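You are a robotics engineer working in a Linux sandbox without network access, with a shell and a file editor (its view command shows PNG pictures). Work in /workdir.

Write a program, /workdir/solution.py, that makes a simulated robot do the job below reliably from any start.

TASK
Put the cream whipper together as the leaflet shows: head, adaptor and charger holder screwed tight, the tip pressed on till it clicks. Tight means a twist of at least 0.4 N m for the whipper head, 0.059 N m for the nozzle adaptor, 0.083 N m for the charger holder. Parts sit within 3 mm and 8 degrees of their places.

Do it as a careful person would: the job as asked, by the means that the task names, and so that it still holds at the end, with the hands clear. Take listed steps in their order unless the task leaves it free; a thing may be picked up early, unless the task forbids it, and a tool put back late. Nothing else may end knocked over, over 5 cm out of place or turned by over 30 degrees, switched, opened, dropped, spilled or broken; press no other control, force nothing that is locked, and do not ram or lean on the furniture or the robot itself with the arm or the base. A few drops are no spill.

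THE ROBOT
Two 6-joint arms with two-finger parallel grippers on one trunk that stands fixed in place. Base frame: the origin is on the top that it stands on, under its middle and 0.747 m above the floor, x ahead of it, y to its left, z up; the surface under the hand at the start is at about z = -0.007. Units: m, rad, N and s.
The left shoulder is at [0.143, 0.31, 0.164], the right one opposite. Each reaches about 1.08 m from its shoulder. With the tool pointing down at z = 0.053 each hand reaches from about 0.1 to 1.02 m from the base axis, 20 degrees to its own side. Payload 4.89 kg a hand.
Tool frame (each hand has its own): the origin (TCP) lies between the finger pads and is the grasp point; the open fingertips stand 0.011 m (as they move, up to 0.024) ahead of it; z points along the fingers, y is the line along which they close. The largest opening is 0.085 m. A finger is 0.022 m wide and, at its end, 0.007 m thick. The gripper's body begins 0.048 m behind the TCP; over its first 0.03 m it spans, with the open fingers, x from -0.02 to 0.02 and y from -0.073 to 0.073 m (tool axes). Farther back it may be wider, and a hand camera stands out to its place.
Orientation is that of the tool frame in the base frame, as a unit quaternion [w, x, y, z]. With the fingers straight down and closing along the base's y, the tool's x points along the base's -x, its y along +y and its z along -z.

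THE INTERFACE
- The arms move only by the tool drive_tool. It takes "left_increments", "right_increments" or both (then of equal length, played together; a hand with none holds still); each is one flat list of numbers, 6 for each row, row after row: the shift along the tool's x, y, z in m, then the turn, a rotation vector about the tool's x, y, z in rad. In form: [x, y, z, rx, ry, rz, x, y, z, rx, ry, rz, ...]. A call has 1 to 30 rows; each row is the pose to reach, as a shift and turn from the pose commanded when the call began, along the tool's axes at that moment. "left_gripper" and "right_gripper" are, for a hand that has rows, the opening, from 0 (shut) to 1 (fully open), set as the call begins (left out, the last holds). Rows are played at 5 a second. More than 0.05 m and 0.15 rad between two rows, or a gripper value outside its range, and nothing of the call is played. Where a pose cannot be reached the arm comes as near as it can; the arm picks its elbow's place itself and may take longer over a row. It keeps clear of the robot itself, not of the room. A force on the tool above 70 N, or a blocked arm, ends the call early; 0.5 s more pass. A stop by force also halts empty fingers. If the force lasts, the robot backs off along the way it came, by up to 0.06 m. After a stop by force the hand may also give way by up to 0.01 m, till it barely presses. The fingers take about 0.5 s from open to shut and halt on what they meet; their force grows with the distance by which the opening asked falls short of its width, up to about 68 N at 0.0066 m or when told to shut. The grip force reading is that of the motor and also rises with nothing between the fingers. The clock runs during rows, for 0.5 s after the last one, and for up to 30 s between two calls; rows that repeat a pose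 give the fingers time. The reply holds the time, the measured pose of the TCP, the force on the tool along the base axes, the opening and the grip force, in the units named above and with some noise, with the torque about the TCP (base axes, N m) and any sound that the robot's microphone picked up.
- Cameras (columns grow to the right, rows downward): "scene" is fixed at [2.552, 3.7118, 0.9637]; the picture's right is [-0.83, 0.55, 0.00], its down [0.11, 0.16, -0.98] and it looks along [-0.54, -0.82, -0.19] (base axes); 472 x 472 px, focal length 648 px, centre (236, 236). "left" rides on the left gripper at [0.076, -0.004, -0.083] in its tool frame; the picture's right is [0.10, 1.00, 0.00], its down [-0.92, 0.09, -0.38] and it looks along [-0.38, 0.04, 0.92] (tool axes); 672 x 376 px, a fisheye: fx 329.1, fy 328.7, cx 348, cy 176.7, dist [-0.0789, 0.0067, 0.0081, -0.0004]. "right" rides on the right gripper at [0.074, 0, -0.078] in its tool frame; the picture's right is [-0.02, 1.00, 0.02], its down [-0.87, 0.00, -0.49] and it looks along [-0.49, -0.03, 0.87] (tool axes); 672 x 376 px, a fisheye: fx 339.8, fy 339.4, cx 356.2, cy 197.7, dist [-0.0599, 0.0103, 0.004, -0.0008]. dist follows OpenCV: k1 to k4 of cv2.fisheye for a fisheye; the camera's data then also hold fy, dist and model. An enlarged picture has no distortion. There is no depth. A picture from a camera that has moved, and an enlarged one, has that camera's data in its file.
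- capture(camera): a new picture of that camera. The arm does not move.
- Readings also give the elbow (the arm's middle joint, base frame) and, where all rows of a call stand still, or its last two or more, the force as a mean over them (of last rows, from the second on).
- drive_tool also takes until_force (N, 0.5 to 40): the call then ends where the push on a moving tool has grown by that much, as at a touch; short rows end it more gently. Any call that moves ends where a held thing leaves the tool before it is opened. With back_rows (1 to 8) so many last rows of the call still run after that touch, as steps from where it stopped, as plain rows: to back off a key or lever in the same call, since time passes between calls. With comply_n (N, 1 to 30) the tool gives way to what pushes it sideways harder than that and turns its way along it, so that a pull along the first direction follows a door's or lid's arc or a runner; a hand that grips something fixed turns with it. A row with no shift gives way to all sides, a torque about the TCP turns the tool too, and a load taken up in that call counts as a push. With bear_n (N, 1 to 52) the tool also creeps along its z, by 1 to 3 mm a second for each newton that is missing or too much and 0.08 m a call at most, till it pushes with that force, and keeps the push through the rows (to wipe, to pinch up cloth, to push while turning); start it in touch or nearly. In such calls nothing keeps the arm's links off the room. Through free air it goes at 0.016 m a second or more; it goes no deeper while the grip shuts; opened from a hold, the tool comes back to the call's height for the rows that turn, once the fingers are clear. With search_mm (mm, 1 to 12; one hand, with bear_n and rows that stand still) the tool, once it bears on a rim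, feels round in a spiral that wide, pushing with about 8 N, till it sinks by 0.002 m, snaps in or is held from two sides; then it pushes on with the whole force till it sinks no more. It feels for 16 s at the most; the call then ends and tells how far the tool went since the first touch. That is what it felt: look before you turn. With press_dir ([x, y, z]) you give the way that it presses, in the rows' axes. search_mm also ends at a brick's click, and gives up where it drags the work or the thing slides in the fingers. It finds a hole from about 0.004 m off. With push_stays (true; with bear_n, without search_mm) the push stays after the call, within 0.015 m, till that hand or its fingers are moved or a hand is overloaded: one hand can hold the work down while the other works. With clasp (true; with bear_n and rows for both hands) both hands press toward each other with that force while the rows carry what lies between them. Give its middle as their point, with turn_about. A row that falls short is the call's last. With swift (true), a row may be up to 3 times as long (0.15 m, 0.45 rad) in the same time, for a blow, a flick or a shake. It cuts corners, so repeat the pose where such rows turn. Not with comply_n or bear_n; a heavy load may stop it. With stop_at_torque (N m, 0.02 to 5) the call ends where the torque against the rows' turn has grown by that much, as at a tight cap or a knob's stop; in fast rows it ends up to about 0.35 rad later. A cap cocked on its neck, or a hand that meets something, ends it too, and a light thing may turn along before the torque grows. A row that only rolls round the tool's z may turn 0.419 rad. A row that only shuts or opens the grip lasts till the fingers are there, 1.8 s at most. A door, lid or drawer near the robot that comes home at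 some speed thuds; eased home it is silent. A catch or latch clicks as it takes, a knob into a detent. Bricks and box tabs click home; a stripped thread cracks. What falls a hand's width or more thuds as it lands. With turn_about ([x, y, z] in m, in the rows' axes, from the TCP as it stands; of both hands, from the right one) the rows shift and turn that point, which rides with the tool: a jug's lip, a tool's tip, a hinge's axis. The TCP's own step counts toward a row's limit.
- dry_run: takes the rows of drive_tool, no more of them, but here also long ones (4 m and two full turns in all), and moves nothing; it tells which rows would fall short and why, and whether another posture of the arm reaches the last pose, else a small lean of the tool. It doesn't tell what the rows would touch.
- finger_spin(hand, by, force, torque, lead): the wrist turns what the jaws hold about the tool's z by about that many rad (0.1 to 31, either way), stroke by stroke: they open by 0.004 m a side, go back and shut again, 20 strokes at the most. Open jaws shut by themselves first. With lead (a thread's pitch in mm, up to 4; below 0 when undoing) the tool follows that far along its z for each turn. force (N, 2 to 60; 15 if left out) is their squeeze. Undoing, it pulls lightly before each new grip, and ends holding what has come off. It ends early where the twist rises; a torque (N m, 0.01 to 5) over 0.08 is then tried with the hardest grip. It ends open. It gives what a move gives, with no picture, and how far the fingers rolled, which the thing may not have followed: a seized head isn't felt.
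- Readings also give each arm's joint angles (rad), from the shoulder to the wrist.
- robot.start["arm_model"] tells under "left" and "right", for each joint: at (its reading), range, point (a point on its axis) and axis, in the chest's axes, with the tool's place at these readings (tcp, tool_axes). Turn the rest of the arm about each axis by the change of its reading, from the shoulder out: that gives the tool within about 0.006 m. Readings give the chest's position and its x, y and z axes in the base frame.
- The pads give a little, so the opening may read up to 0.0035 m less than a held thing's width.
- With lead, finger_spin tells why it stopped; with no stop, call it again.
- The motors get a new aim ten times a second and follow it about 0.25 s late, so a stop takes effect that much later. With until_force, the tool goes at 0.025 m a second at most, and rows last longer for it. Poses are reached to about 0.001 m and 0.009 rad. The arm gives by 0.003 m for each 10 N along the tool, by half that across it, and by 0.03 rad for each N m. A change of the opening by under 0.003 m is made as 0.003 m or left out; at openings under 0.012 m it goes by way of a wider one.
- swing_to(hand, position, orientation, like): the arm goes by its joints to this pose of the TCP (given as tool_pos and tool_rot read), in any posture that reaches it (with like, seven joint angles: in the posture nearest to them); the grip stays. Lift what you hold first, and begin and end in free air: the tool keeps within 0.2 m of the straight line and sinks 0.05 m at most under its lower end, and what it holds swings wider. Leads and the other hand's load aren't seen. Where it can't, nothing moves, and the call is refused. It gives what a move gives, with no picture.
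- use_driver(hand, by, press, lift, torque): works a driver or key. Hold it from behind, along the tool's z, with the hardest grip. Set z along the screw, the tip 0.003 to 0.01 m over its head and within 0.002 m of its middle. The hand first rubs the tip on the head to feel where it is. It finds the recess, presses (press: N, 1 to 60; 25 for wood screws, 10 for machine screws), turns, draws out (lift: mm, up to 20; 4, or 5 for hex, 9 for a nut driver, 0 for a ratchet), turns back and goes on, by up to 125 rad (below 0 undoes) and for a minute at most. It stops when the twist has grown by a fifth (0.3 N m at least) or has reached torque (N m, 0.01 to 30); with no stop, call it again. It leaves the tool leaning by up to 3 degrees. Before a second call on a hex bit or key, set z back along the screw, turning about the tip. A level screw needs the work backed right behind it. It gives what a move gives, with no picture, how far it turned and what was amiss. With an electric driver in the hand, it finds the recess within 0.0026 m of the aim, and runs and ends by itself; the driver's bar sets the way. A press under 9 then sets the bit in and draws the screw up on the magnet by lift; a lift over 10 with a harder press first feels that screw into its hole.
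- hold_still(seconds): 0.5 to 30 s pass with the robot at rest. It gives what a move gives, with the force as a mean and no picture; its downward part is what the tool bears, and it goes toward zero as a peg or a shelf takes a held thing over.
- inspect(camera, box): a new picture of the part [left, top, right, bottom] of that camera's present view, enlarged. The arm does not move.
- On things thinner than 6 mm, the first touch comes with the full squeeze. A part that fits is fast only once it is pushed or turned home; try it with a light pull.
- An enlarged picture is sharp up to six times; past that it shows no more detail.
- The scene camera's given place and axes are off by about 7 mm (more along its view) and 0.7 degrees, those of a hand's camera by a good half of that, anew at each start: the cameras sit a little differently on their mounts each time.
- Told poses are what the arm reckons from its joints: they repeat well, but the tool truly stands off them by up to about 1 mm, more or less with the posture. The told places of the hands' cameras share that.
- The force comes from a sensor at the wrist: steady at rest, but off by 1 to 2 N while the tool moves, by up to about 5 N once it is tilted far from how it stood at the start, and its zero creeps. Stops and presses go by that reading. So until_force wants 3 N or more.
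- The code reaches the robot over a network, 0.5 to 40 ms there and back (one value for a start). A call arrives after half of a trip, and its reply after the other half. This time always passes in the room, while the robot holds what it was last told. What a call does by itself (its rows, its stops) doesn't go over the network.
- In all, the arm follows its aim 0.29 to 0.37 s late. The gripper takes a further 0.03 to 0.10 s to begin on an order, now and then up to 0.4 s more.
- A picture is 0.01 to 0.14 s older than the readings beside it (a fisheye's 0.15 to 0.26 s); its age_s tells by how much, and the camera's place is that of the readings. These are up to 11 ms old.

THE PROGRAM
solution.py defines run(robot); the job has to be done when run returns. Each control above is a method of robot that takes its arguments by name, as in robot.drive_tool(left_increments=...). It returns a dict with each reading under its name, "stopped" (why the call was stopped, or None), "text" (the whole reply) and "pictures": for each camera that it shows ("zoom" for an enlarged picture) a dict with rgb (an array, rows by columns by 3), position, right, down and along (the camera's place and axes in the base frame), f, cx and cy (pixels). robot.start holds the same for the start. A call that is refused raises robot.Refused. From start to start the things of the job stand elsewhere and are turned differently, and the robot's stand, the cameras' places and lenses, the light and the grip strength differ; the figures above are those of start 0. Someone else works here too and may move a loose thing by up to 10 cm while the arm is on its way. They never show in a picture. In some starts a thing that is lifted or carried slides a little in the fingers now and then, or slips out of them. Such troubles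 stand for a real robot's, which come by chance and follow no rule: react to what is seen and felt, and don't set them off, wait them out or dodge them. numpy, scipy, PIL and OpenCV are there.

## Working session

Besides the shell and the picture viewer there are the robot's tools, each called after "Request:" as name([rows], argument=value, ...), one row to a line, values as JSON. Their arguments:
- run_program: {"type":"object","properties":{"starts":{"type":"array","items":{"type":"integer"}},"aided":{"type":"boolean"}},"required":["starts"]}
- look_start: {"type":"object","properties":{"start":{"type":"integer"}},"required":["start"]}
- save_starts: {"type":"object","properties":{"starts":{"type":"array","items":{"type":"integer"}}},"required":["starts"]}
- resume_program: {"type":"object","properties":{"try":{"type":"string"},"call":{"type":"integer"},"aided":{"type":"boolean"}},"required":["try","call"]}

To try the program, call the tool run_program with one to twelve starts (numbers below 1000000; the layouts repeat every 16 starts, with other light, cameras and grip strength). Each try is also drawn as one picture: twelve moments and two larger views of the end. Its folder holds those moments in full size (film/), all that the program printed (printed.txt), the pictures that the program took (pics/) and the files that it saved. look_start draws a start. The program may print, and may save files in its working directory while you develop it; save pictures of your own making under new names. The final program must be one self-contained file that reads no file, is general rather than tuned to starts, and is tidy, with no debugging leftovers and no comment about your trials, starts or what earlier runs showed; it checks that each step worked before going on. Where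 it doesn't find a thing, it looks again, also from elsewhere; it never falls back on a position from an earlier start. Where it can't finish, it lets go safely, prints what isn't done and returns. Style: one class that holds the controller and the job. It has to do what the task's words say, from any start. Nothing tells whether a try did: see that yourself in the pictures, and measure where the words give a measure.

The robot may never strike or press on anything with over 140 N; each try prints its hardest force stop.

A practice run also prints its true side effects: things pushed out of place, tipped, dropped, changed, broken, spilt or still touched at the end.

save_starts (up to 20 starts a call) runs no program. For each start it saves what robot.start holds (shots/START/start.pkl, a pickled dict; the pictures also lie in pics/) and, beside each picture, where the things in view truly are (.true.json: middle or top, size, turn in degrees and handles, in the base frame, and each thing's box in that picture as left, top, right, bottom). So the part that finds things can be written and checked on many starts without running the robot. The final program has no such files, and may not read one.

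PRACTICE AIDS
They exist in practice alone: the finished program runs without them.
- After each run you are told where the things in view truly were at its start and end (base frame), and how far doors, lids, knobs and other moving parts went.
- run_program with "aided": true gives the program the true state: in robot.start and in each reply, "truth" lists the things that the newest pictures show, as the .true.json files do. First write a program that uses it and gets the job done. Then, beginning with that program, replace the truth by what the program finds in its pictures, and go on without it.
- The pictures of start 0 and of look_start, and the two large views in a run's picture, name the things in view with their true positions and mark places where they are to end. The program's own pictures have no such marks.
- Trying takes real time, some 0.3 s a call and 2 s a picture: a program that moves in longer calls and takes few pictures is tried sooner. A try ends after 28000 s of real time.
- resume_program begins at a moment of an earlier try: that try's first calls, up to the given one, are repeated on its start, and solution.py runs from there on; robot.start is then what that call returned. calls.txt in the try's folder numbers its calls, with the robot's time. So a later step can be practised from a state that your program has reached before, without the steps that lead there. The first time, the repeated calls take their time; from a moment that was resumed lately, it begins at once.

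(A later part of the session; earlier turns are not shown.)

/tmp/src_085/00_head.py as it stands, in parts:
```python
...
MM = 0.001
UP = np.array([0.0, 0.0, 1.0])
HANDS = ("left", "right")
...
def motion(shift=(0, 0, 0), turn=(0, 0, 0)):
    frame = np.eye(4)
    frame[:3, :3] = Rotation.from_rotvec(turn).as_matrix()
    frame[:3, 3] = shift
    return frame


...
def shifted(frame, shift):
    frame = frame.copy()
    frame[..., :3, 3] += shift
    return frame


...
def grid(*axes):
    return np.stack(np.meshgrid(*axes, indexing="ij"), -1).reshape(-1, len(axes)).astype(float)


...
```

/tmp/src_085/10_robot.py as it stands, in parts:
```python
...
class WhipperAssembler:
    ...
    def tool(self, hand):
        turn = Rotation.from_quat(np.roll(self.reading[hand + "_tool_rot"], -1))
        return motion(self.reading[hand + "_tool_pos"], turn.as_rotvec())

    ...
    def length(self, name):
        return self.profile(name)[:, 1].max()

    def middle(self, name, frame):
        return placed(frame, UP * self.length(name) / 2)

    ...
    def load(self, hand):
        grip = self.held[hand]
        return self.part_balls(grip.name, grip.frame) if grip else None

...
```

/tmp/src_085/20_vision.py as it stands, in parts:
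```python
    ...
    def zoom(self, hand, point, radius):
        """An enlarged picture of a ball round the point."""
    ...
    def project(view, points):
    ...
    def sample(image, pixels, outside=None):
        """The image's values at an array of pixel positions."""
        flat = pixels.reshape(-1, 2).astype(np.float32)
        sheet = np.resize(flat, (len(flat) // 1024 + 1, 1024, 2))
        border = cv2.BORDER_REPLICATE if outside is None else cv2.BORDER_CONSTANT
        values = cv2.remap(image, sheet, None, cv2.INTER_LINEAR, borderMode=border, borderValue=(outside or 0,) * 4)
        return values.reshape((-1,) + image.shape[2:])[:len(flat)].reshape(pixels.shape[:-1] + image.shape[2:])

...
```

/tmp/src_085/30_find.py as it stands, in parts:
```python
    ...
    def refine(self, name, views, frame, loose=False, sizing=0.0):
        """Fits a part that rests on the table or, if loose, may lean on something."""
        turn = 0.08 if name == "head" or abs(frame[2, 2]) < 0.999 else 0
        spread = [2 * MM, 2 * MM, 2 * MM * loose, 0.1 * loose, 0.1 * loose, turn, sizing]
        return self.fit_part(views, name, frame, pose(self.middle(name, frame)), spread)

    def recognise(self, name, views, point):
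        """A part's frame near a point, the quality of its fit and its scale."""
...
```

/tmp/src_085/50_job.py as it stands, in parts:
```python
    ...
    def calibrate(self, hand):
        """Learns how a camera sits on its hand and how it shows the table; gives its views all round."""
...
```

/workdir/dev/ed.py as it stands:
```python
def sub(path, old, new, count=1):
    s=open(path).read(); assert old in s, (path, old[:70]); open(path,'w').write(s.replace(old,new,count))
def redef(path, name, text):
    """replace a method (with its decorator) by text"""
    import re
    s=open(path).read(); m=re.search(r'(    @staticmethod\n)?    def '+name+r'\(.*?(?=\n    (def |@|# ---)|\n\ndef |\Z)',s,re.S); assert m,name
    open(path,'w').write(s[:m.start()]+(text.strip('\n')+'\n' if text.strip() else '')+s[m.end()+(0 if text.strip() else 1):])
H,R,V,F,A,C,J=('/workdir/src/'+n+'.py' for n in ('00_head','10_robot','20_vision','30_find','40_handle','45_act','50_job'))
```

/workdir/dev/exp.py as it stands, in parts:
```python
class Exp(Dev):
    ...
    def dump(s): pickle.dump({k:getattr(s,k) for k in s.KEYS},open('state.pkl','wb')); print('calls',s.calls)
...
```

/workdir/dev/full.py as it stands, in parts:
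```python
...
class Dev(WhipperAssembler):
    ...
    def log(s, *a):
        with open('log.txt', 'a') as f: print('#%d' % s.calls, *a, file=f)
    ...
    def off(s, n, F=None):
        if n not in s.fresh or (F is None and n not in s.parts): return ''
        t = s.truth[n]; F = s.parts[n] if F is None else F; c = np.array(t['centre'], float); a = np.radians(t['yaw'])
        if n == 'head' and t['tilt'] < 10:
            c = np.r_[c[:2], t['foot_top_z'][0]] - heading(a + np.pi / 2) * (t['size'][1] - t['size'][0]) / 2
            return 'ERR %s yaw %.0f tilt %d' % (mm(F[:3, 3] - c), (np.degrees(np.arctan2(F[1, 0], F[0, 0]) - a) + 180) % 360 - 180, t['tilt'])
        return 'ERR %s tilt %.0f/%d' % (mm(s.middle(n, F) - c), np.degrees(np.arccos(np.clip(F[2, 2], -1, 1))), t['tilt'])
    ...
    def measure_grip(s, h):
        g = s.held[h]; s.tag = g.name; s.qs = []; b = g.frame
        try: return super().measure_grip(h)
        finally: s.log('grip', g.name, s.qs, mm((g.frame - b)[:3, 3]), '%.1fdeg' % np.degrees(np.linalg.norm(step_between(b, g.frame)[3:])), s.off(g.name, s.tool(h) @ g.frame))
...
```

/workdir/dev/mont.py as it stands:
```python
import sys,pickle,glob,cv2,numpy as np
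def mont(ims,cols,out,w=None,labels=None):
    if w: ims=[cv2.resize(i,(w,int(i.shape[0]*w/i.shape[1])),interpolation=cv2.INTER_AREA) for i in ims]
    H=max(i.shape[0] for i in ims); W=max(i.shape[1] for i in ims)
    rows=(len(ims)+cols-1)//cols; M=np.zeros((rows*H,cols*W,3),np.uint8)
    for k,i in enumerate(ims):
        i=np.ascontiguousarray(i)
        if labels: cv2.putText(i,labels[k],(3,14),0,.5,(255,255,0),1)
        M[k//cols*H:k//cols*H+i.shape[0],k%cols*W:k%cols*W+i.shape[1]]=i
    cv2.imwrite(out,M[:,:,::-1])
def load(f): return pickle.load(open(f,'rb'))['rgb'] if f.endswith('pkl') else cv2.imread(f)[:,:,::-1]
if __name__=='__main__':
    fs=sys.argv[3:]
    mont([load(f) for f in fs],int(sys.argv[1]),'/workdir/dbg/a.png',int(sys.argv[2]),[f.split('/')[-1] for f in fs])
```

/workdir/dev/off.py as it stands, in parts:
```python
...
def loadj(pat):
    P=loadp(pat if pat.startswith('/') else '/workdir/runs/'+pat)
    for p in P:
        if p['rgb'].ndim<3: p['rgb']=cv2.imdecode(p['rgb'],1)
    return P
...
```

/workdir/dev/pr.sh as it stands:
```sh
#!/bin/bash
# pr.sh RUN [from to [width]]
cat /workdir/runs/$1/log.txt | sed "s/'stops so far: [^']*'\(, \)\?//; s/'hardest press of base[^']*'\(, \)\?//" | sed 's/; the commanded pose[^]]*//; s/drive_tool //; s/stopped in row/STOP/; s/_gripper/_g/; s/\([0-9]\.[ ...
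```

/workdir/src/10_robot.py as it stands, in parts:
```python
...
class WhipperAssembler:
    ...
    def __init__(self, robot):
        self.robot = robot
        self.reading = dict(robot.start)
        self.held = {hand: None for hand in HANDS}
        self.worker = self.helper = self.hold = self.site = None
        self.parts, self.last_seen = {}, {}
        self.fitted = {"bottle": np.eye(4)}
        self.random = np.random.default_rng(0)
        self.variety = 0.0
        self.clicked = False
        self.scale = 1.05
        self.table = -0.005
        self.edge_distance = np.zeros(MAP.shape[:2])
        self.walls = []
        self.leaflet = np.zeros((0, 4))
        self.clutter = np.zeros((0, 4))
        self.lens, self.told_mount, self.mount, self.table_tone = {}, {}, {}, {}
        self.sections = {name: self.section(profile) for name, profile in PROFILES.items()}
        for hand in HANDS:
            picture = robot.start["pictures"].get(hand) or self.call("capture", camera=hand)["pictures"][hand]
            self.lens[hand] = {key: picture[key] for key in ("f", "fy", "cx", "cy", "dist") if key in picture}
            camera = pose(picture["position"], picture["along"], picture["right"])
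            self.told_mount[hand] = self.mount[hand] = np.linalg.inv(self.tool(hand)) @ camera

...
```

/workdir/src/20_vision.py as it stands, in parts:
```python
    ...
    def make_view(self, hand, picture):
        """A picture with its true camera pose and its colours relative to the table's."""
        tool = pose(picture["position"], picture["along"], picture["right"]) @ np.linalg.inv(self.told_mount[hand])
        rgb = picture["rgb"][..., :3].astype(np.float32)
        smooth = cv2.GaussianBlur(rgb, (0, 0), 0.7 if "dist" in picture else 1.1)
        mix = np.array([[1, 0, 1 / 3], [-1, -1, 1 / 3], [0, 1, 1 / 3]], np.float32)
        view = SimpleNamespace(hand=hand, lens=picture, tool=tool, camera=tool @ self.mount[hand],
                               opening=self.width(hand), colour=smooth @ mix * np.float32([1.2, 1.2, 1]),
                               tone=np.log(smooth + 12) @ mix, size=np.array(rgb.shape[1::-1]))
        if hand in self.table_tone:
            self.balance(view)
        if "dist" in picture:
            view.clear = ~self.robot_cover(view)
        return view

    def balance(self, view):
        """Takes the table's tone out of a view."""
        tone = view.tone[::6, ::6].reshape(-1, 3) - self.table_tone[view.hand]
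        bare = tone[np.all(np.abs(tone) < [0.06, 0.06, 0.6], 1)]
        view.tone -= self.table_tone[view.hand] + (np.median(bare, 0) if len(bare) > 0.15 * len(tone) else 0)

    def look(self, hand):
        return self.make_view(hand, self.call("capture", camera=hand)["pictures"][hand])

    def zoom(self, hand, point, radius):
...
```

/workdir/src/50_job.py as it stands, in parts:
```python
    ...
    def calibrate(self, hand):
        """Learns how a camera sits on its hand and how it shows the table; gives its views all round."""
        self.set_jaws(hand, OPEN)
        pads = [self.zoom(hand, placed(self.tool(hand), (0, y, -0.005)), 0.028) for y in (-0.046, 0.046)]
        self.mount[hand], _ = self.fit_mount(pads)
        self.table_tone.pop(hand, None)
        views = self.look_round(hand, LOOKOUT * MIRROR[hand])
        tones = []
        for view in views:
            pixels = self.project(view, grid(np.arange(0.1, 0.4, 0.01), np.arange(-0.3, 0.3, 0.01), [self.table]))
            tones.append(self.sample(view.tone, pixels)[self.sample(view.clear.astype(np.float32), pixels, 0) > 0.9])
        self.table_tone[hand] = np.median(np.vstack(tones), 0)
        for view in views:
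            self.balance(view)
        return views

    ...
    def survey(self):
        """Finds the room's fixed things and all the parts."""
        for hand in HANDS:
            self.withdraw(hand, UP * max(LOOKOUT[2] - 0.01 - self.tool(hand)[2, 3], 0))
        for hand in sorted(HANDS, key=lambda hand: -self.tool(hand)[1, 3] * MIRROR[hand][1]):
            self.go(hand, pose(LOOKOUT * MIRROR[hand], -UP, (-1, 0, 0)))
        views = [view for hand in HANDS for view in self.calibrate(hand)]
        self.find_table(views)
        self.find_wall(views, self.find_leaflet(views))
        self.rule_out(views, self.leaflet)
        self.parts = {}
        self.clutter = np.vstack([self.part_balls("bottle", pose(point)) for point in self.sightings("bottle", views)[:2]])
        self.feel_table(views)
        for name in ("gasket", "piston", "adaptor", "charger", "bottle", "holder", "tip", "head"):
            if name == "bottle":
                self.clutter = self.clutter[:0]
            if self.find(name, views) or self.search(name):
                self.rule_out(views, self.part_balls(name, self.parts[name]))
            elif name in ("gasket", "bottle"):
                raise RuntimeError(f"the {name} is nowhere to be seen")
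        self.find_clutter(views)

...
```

View /workdir/dbg/a.png

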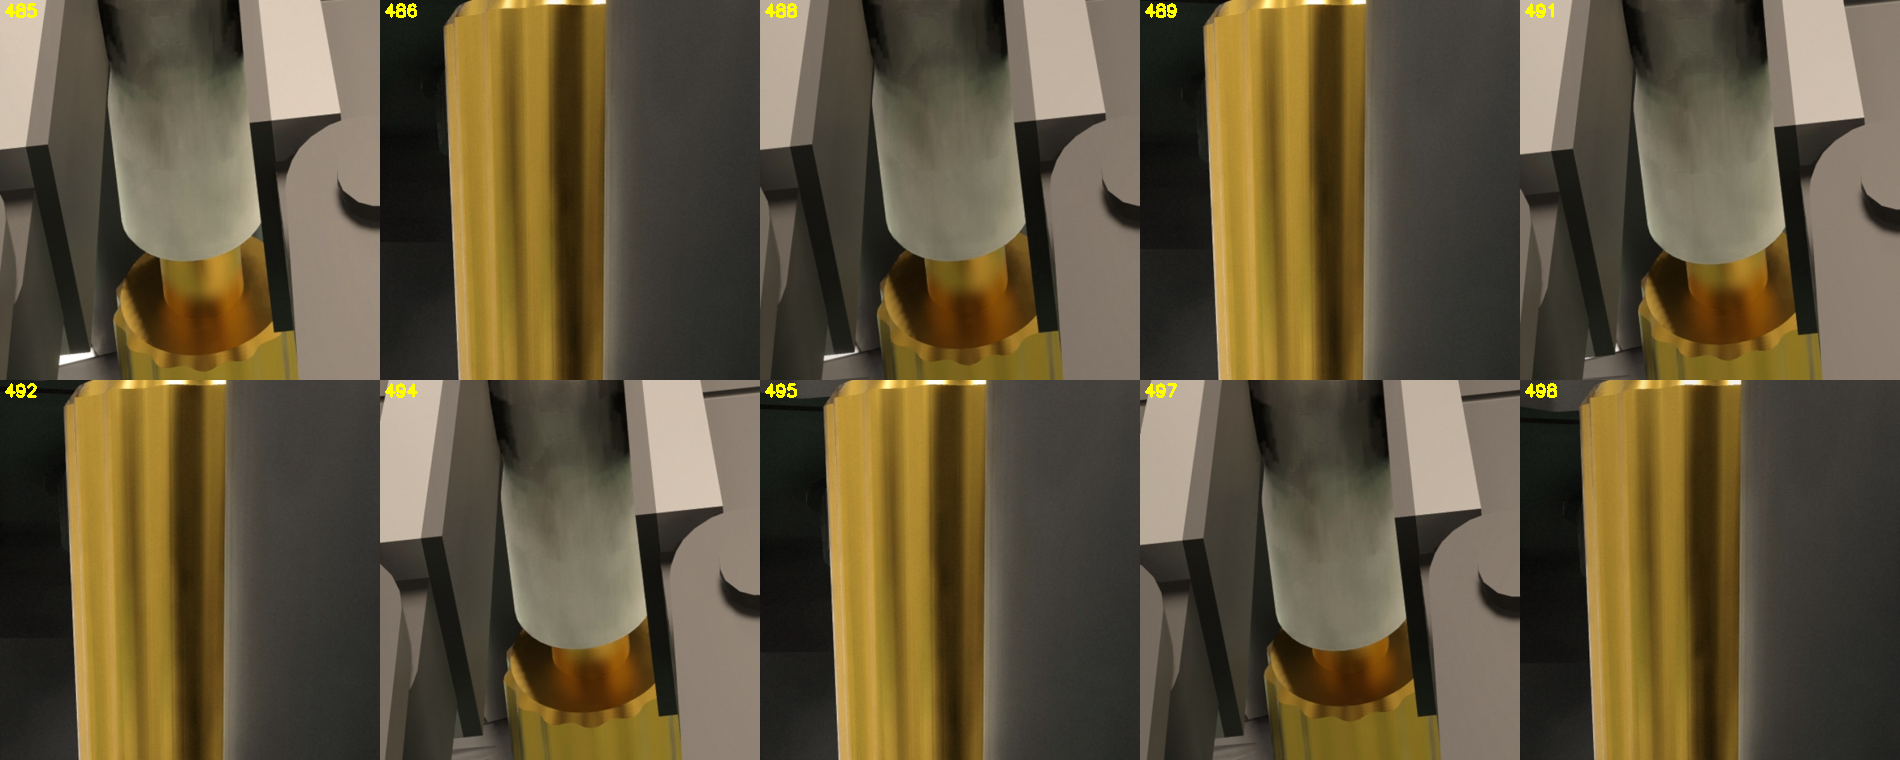

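```bash
cd /workdir; for n in gasket head piston adaptor charger holder; do echo "#### $n"; for d in runs/085_start*; do echo -n "${d: -3}: "; grep -h -B1 "foot $n" $d/log.txt | grep "foot\|search" | sed 's/.*search_mm.*touch: \(\[[^]]*\]\).\(.\{0,14\}\).*/S\2/; s/#[0-9]* foot [a-z]*//' | uniq | tr '\n' ' '; echo; done; done; dev/pr.sh 085_start167 553 700 170; dev/pr.sh 085_start161 338 380 170
```

```text
#### gasket
160:  (0.4 -0.9 -0.2) 
161:  (-0.3 -0.2 3.5) 
162: 
163:  (0.1 0.5 -0.2) 
167:  (0.4 0.6 3.1) 
169:  (-0.4 0.2 0.7) 
170:  (-0.0 0.7 -1.4) 
171:  (0.5 0.3 1.5) 
172:  (-0.1 0.2 1.5) 
173:  (-0.1 0.5 1.7) 
174:  (0.4 0.1 2.3) 
175:  (0.2 -0.5 0.7) 
#### head
160:  (-0.3 0.5 -1.4) 
161:  (0.2 0.1 -2.4) 
162: 
163:  (-0.9 -0.4 0.7) 
167:  (0.0 0.2 2.7) S, 'stopped in   (-3.9 0.7 -0.9) 
169:  (-0.2 -0.2 0.8) 
170:  (-0.5 0.2 1.6) 
171:  (-0.3 -0.1 -0.0) 
172:  (-0.4 -0.5 -2.1) 
173:  (-0.3 0.1 1.0) 
174:  (-0.2 0.3 1.4) 
175:  (-0.1 0.1 -2.1) 
#### piston
160:  (-0.6 -0.0 1.0) 
161:  (0.3 -0.1 0.6) 
162: 
163:  (0.1 -0.4 0.4) 
167:  (-0.6 0.1 0.1) 
169:  (0.2 0.3 0.6) 
170:  (-0.2 -0.1 9.8) S] (198.0 27.6   (1.6 0.1 1.2) 
171:  (0.1 -0.2 1.3) 
172:  (-0.3 -0.1 0.4) 
173:  (0.3 0.2 0.9) 
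174:  (0.1 -0.3 0.6) 
175:  (0.2 0.4 0.5) 
#### adaptor
160:  (0.3 0.1 0.6) 
161:  (0.3 -0.0 -1.3) 
162: 
163:  (0.3 0.6 7.0) 
167:  (-0.2 0.9 0.6) 
169:  (-0.6 0.3 -0.3) 
170:  (-0.5 -0.0 -0.9) 
171:  (-0.4 0.0 5.7) 
172:  (0.5 0.2 8.0) 
173:  (-0.2 0.4 -1.7) 
174:  (0.5 0.1 7.9) 
175:  (0.1 0.2 7.1) 
#### charger
160:  (0.3 -0.1 1.0) 
161:  (0.1 0.3 1.4) 
162: 
163:  (0.1 -0.1 0.5) 
167:  (-0.0 0.4 1.2) 
169:  (-0.4 0.7 1.6) 
170:  (-0.1 0.5 0.7) 
171:  (0.0 -0.0 1.3) 
172:  (-0.3 -0.0 1.4) 
173:  (-0.1 0.6 0.6) 
174:  (-0.0 -0.2 0.8) 
175:  (-0.0 -0.0 1.1) 
#### holder
160:  (0.5 -0.3 57.4) S] (178.1 72.2   (-0.9 -2.0 57.4) 
161:  (0.4 -0.3 0.5) 
162: 
163:  (-0.3 0.2 1.4) 
167:  (0.1 0.0 56.3) S] (226.1 49.1   (1.3 -1.7 56.4)  (0.3 -0.4 4.7) 
169:  (0.0 0.2 3.4) 
170:  (0.0 -0.1 -0.6) 
171:  (-0.4 0.1 2.8) 
172:  (0.0 -0.0 4.0) 
173:  (-0.2 -0.1 35.1) S, 'stops so fa  (-4.3 -0.4 2.0) 
174:  (0.2 0.0 0.5) 
175:  (-1.0 -0.4 4.5) 
#553 HOME charger (-0.2) ERR (0.1 -1.1 -0.5) tilt 0/0
#553 ===== add charger True sim 1002s real 1622s
#560 measure head [0.28,0.28,0.28] (-0.6 0.5 0.0) ERR (0.7 -0.4 0.5) yaw -1 tilt 0
#560 TAKE right holder lean 0 to axis 90
#564 sight right holder [0.21] (-0.8 0.5 0.0) ERR (-1.0 2.5 -0.7) tilt 90/90
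#571 grip holder [0.32,0.34] (-1.6 0.3 2.1) 0.2deg ERR (-0.2 0.9 -2.9) tilt 90/90
#575 grip holder [0.27,0.27] (-0.7 -0.0 -0.3) 0.4deg ERR (-2.3 0.9 1.3) tilt 0/180
#582    . R {'until_force': 4} ['STOP 4: force'] (224.6 51.1 261.6) F [0.2,-4.0,3.0] M [-0.03,-0.21,-0.53] w 0.0261
#582 foot holder (0.1 0.0 56.3)
#583    . R {'bear_n': 10,'search_mm': 3} ['the right tool went since the first touch: [0.0016,-0.0019,0.0]'] (226.1 49.1 261.6) F [-0.7,-2.5,10.4] M [0.08,0.06,-0.42] w 
#583 foot holder (1.3 -1.7 56.4)
#583 !! SETBACK ('the holder did not go on') set_on<bring<add<persist
#588    . R {'until_force': 4} [] (100.3 -124.2 26.9) F [0.4,-1.0,1.0] M [0.16,0.06,0.05] w 0.0251
#597 examine holder (105.5 -139.3 -1.7) True [0.3,0.24,0.3,0.24,0.37] ERR (0.5 -0.5 -0.4) tilt 89/90 
#604 measure head [0.3,0.3,0.3] (-0.4 0.2 0.0) ERR (0.3 -0.2 0.5) yaw -0 tilt 0
#604 TAKE right holder lean 16 to axis 105
#609 sight right holder [0.23] (-0.0 -1.0 0.0) ERR (0.6 -1.4 -0.4) tilt 89/90
#616 grip holder [0.28,0.28] (-1.6 -0.6 0.5) 0.8deg ERR (-0.2 -0.3 -0.8) tilt 89/90
#620 grip holder [0.27,0.25] (0.4 0.5 -1.7) 1.4deg ERR (0.3 -0.0 3.4) tilt 2/2
#622    . R {'until_force': 4} ['STOP 25: force'] (220.7 49.7 213.2) F [-1.5,-2.6,2.4] M [-0.18,-0.15,-0.43] w 0.0257
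#622 foot holder (0.3 -0.4 4.7)
#622 foot holder (0.3 -0.4 4.7)
#632    . R {'until_force': 6} ['STOP 3: force'] (206.4 54.0 223.3) F [0.9,-2.0,1.2] M [0.31,0.12,0.04] w 0.0261
#637    . R {'by': 30,'force': 25,'torque': 0.25,'lead': (2.111)} ['fingers rolled: 12.654','strokes: 6','TWISTSTOP'] (207.4 54.6 219.3) F [0.6,-1.1,0.5] M [0.16,0.09,0.0
#646 TWIST holder 0.19 [0.03,0.11,0.12,0.11,0.22,0.24]
#650    . R {'until_force': 4} ['STOP 6: force'] (207.6 55.1 247.7) F [0.7,-1.2,1.4] M [0.16,0.12,0.05] w 0.0
#673 WORKED 10 grip 53.6 [0.04,0.03,0.04,0.05,0.07,0.05,0.05,0.08,0.05,0.04] [0.04,0.03,0.04,0.05,0.07,0.05,0.05,0.08,0.05,0.04]
#679    . R {'until_force': 6} ['STOP 3: force'] (207.2 54.8 219.9) F [0.5,-0.8,1.3] M [0.21,0.1,0.06] w 0.0257
#683    . R {'by': 30,'force': 25,'torque': 0.25,'lead': (2.111)} ['fingers rolled: 16.301','strokes: 7','TWISTSTOP'] (206.7 54.2 214.6) F [0.9,-0.9,1.0] M [0.12,0.13,0.0
#689 TWIST holder 0.28 [0.04,0.32,0.52]
#693    . R {'until_force': 4} ['STOP 6: force'] (207.1 54.6 242.2) F [0.3,-0.8,2.3] M [0.11,0.11,0.05] w 0.0
#695 HOME holder (-0.9) ERR (1.0 -0.4 -0.7) tilt 0/0
#695 ===== add holder True sim 1330s real 2356s
#338 HOME piston (0.0) ERR (0.3 0.4 0.7) tilt 0/0
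#338 ===== add piston True sim 632s real 1004s
#345 measure head [0.33,0.33,0.33] (0.3 0.6 0.0) ERR (0.3 -0.3 0.2) yaw -0 tilt 0
#345 TAKE left adaptor lean 15 to axis 75
#350 sight left adaptor [0.34] (0.9 -0.2 0.0) ERR (0.7 0.0 -0.3) tilt 90/90
#355 !! SETBACK ('the adaptor is not between the fingers') grasp<take<bring<add<persist
#364 examine adaptor (471.7 62.0 -2.5) False [0.01,0.01,0.01,0.01,0.01]  
```

```bash
cd /workdir/dev; cat > /tmp/t.py <<'EOF'
exec(open('/workdir/dev/off.py').read())
import os
mix = np.array([[1, 0, 1 / 3], [-1, -1, 1 / 3], [0, 1, 1 / 3]], np.float32)
ims=[]
for r in (160,170,167,161,174,175):
    run=f'085_start{r}'; im=np.full((300,900,3),255,np.uint8); cv2.line(im,(0,150),(900,150),(0,0,0))
    for k in (-.1,.1): cv2.line(im,(0,int(150-k*700)),(900,int(150-k*700)),(200,200,200))
    for f in sorted(glob.glob(f'/workdir/runs/{run}/p[0-9]*')):
        if not any(k in f for k in ('examine','sight','search')): continue
        p=loadj(f)[0]; t=(np.log(p['rgb'][::8,::8].astype(np.float32)+12)@mix).reshape(-1,3)-p['me']['table_tone'][p['hand']]
        c=np.median(t,0); x=int(p['state']['time_s']/3)
        for i,col in ((0,(255,0,0)),(1,(0,0,255))): cv2.circle(im,(x,int(150-c[i]*700)),3,col,-1 if p['hand']=='left' else 1)
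        cv2.circle(im,(x,int(150-c[2]*200)),2,(0,160,0),-1)
    ims.append(im)
mont(ims,2,'/workdir/dbg/a.png')
EOF
python3 - < /tmp/t.py
```

```text
(no output)
```

View /workdir/dbg/a.png

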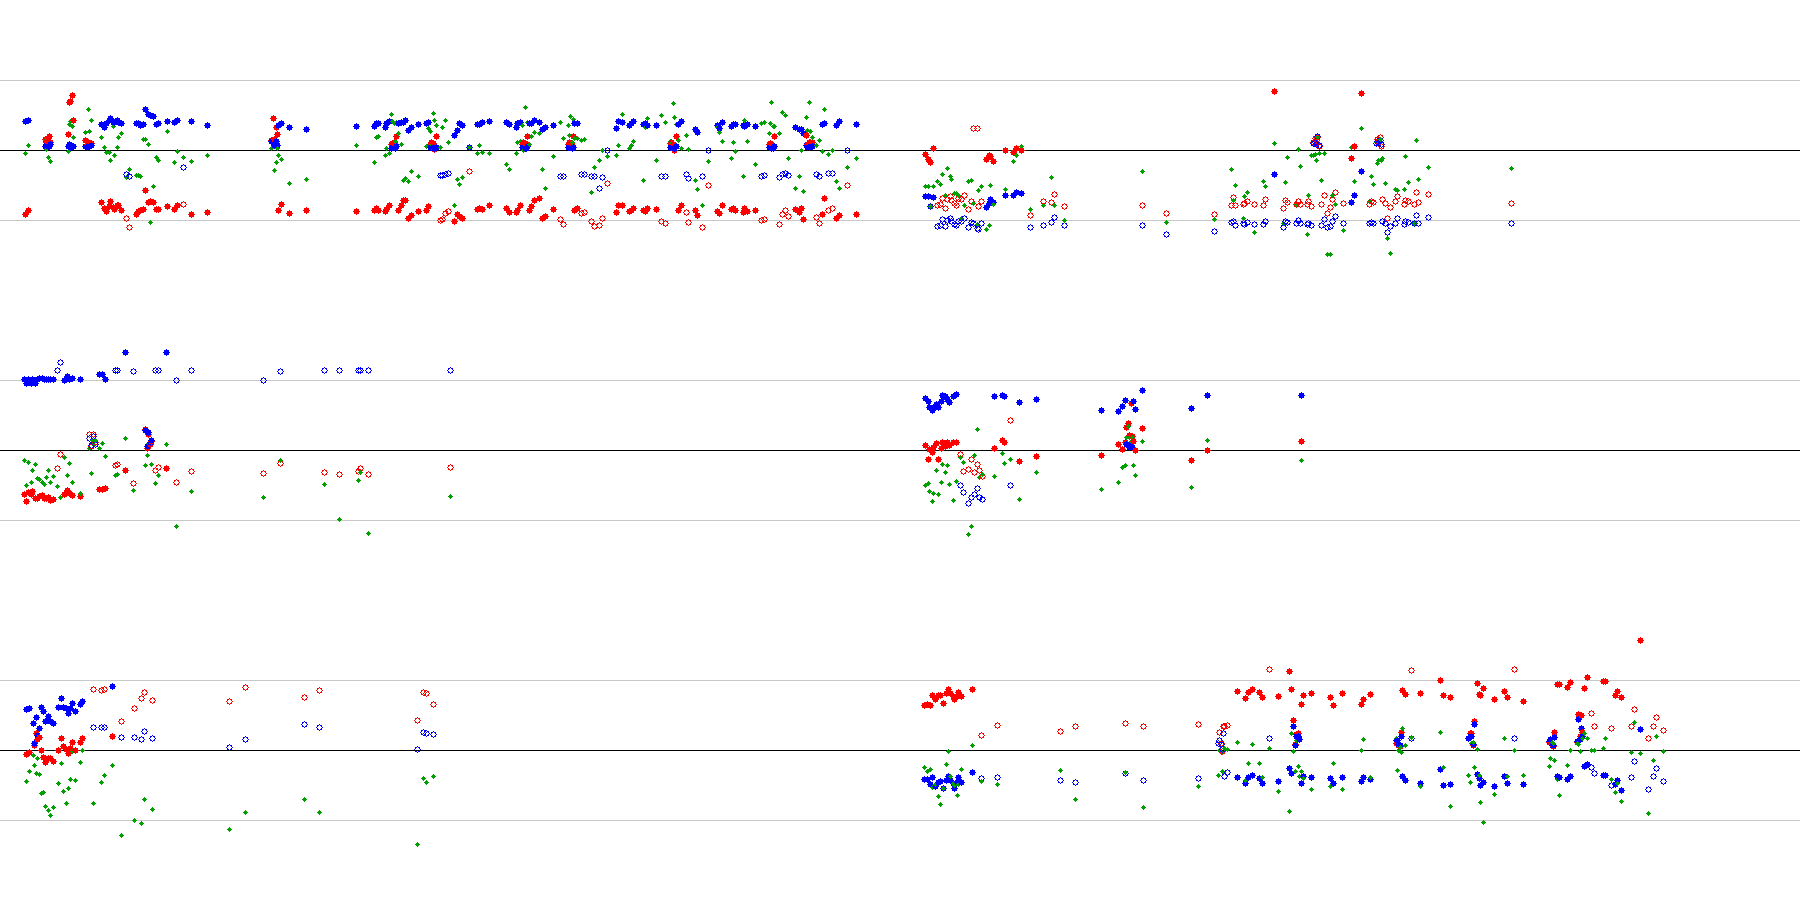

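```bash
cd /workdir/dev; cat > /tmp/e.py <<'EOF'
exec(open('/workdir/dev/ed.py').read())
sub(V,'''        smooth = cv2.GaussianBlur(rgb, (0, 0), 0.7 if "dist" in picture else 1.1)''','''        wide = "dist" in picture
        smooth = cv2.GaussianBlur(rgb, (0, 0), 0.7 if wide else 1.1)''')
sub(V,'''SimpleNamespace(hand=hand, lens=picture, tool=tool,''','''SimpleNamespace(hand=hand, wide=wide, lens=picture, tool=tool,''')
sub(V,'''        if hand in self.table_tone:
            self.balance(view)
        if "dist" in picture:''','''        if (hand, wide) in self.table_tone:
            self.balance(view)
        if wide:''')
redef(V,'balance','''
    def balance(self, view):
        """Takes the table's tone out of a view; wide and enlarged pictures each have their own cast."""
        view.tone -= self.table_tone[view.hand, view.wide]
        tone = view.tone[::6, ::6].reshape(-1, 3)
        bare = tone[np.all(np.abs(tone) < [0.06, 0.06, 0.6], 1)]
        if len(bare) > 0.15 * len(tone):
            view.tone -= np.median(bare, 0)
''')
sub(J,'''        self.table_tone.pop(hand, None)
''','')
sub(J,'''        self.table_tone[hand] = np.median(np.vstack(tones), 0)
        for view in views:
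            self.balance(view)
''','''        self.table_tone[hand, True] = np.median(np.vstack(tones), 0)
        for view in views:
            self.balance(view)
        below = np.r_[self.tool(hand)[:2, 3], self.table]
        patch = below + grid(*[np.linspace(-0.05, 0.05, 20)] * 2, [0])
        close, wide = (self.sample(view.tone, self.project(view, patch)) for view in (self.zoom(hand, below, 0.1), views[-1]))
        self.table_tone[hand, False] = np.median(close - wide, 0)
''')
sub(J,'''        views = [view for hand in HANDS for view in self.calibrate(hand)]''','''        self.table_tone = {}
        views = [view for hand in HANDS for view in self.calibrate(hand)]''')
EOF
python3 /tmp/e.py
cat >> off.py <<'EOF'
import os
def tones(run,old):
    """old runs: a stand-in for the enlarged pictures' table tone"""
    if not old or isinstance(next(iter(old)),tuple): return old
    f=f'/tmp/T{run}.pkl'
    if not os.path.exists(f):
        mix=np.array([[1,0,1/3],[-1,-1,1/3],[0,1,1/3]],np.float32); T={h:[] for h in HANDS}
        for g in sorted(glob.glob(f'/workdir/runs/{run}/p*examine*')+glob.glob(f'/workdir/runs/{run}/p*sight*')):
            p=loadj(g)[0]; T[p['hand']].append(np.median((np.log(p['rgb'][::8,::8].astype(np.float32)+12)@mix).reshape(-1,3),0))
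        pickle.dump({h:np.median(t,0) for h,t in T.items() if t},open(f,'wb'))
    Z=pickle.load(open(f,'rb')); new={(h,True):t for h,t in old.items()}
    new.update({(h,False):np.float32(np.r_[Z.get(h,t)[:2],t[2]]) for h,t in old.items()}); return new
_revive,_restore=revive,restore
def revive(run,p): m=_revive(run,p); m.table_tone=tones(run,m.table_tone); return m
def restore(run,c): m=_restore(run,c); m.table_tone=tones(run,m.table_tone); return m
EOF
cat > bench.py <<'EOF'
"""bench.py PART_OF_2 names OUT : recognise / sight / grip on all saved pictures"""
exec(open('/workdir/dev/off.py').read())
import re
half,names,out=int(sys.argv[1]),sys.argv[2].split(','),sys.argv[3]
if len(sys.argv)>4: exec(open(sys.argv[4]).read())
R=[]
runs=sorted(os.path.basename(d) for pat in os.environ.get('RUNS','067 085').split() for d in glob.glob(f'/workdir/runs/{pat}_start*'))
for run in runs[half::2]:
    m=None
    for n in names:
        fs=sorted(glob.glob(f'/workdir/runs/{run}/p*_examine_{n}.pkl')); L=open(f'/workdir/runs/{run}/log.txt').read()
        ex={int(a):np.array(b.split(),float)*MM for a,b in re.findall(r'#(\d+) examine '+n+r' \(([^)]*)\) \w+ \[\d',L)}
        def at(p):
            global m
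            if m is None: m=revive(run,p)
            m.__dict__.update(p['me']); m.table_tone=tones(run,m.table_tone); return p['truth'].get(n)
        def err(F,t): 
            if t is None: return np.nan
            return np.linalg.norm(m.middle(n,F)-t['centre'])*1e3
        k=0
        for a,b in zip(fs,fs[1:]):
            c=int(os.path.basename(b)[1:5])
            if c not in ex or k>=7: continue
            k+=1; P=loadj(a)+loadj(b); t=at(P[1]); Vs=[view(m,p) for p in P]; F,q,s=m.recognise(n,Vs,ex[c])
            flip=0
            if abs(F[2,2])<.3 and n not in('head',):
                G=F@motion(UP*m.length(n),(np.pi,0,0)); flip=max(m.refine(n,Vs,shifted(G,G[:3,2]*d))[1] for d in (-.002,0,.002))/max(m.refine(n,Vs,F)[1],1e-3)
            R.append(dict(kind='ex',n=n,run=run,c=c,q=q,err=err(F,t),flip=flip,there=t is not None and np.linalg.norm((ex[c]-t['centre'])[:2])<.025,F=F,t=t,s=s))
        for f in sorted(glob.glob(f'/workdir/runs/{run}/p*_sight_{n}.pkl'))[:4]:
            p=loadj(f)[0]; t=at(p); F,q,_=m.refine(n,[view(m,p)],m.parts[n])
            R.append(dict(kind='sight',n=n,run=run,c=p['calls'],q=q,err=err(F,t),there=err(m.parts[n],t)<16,moved=np.linalg.norm((F-m.parts[n])[:3,3])*1e3,F=F,t=t))
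        for f in sorted(glob.glob(f'/workdir/runs/{run}/p*_measure_grip_{n}.pkl'))[:6]:
            p=loadj(f)[0]; t=at(p); v=view(m,p); m.zoom_on=lambda *a:v; h=p['hand']; qs=[]; fp=type(m).fit_part
            m.fit_part=lambda *a,**k:(lambda r:(qs.append(r[1]),r)[1])(fp(m,*a,**k))
            try: m.measure_grip(h)
            except RuntimeError: pass
            del m.fit_part
            if qs: F=v.tool@m.held[h].frame; R.append(dict(kind='grip',n=n,run=run,c=p['calls'],q=qs[0],qs=qs,err=err(F,t),there=True,F=F,t=t))
pickle.dump(R,open(f'/tmp/{out}{half}.pkl','wb'))
EOF
cat > bench.sh <<'EOF'
#!/bin/bash
cd /workdir/dev; export OMP_NUM_THREADS=1 OPENBLAS_NUM_THREADS=1
if [ "$1" != "-" ]; then python3 bench.py 0 "$@" & python3 bench.py 1 "$@"; wait; fi
python3 - $2 <<'P'
import pickle,sys,numpy as np
R=sum((pickle.load(open(f'/tmp/{sys.argv[1]}{i}.pkl','rb')) for i in (0,1)),[])
for n in dict.fromkeys(r['n'] for r in R):
    for kind in ('ex','sight','grip'):
        T=[r for r in R if r['n']==n and r['kind']==kind and r['there']]; N=[r for r in R if r['n']==n and r['kind']==kind and not r['there']]
        def top(L,k,s,c=3): return ' '.join('%.2f(%s@%d)'%(r[k],r['run'].split('start')[1],r['c']) for r in sorted(L,key=lambda r:s*np.nan_to_num(r[k]))[:c])
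        if T: print(n,kind,len(T),'q med %.2f'%np.median([r['q'] for r in T]),'low',top(T,'q',1),'| err med %.1f'%np.nanmedian([r['err'] for r in T]),top(T,'err',-1),*(['| flip med %.2f'%np.median([r['flip'] for r in T]),top(T,'flip',-1)] if kind=='ex' else []),*(['| false',top(N,'q',-1)] if N else []))
P
EOF
chmod +x bench.sh; time timeout 570 ./bench.sh holder,tip A
```

```text
Traceback (most recent call last):
Traceback (most recent call last):
  File "/workdir/dev/bench.py", line 35, in <module>
    try: m.measure_grip(h)
         ~~~~~~~~~~~~~~^^^
  File "<string>", line 1541, in measure_grip
AttributeError: 'types.SimpleNamespace' object has no attribute 'squash'
  File "/workdir/dev/bench.py", line 35, in <module>
    try: m.measure_grip(h)
         ~~~~~~~~~~~~~~^^^
  File "<string>", line 1541, in measure_grip
AttributeError: 'types.SimpleNamespace' object has no attribute 'squash'
Traceback (most recent call last):
  File "<stdin>", line 2, in <module>
  File "<stdin>", line 2, in <genexpr>
FileNotFoundError: [Errno 2] No such file or directory: '/tmp/A0.pkl'

real	0m2.518s
user	0m4.523s
sys	0m0.347s
```

```bash
cd /workdir && wc -l src/*.py && ls dev
```

```text
   154 src/00_head.py
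   439 src/10_robot.py
   275 src/20_vision.py
   339 src/30_find.py
   298 src/40_handle.py
   356 src/45_act.py
   154 src/50_job.py
  2015 total
base.py
bench.py
bench.sh
cal0.py
cm.py
cmpz.py
col.py
devmix.py
e1.py
e10.py
e11.py
e12.py
e13.py
e14.py
e15.py
e16.py
e17.py
e18.py
e19.py
e2.py
e20.py
e21.py
e3.py
e4.py
e5.py
e6.py
e7.py
e8.py
e9.py
ed.py
exp.py
f.sh
fake.py
fing.py
fk.sh
fr.sh
full.py
h1.py
h10.py
h11.py
h12.py
h13.py
h14.py
h15.py
h16.py
h2.py
h3.py
h4.py
h5.py
h6.py
h7.py
h8.py
h9.py
hc.py
hm.py
hw.py
k1.py
k2.py
kit.py
mk.sh
mont.py
mos.py
off.py
p1.py
p2.py
plot.py
pr.sh
queue
rect.py
rect2.py
show.py
sv.py
t1.py
t10.py
t11.py
t2.py
t3.py
t4.py
t5.py
t6.py
t7.py
t8.py
t9.py
top.py
worlds.py
x.sh
x1.py
xr.sh
```

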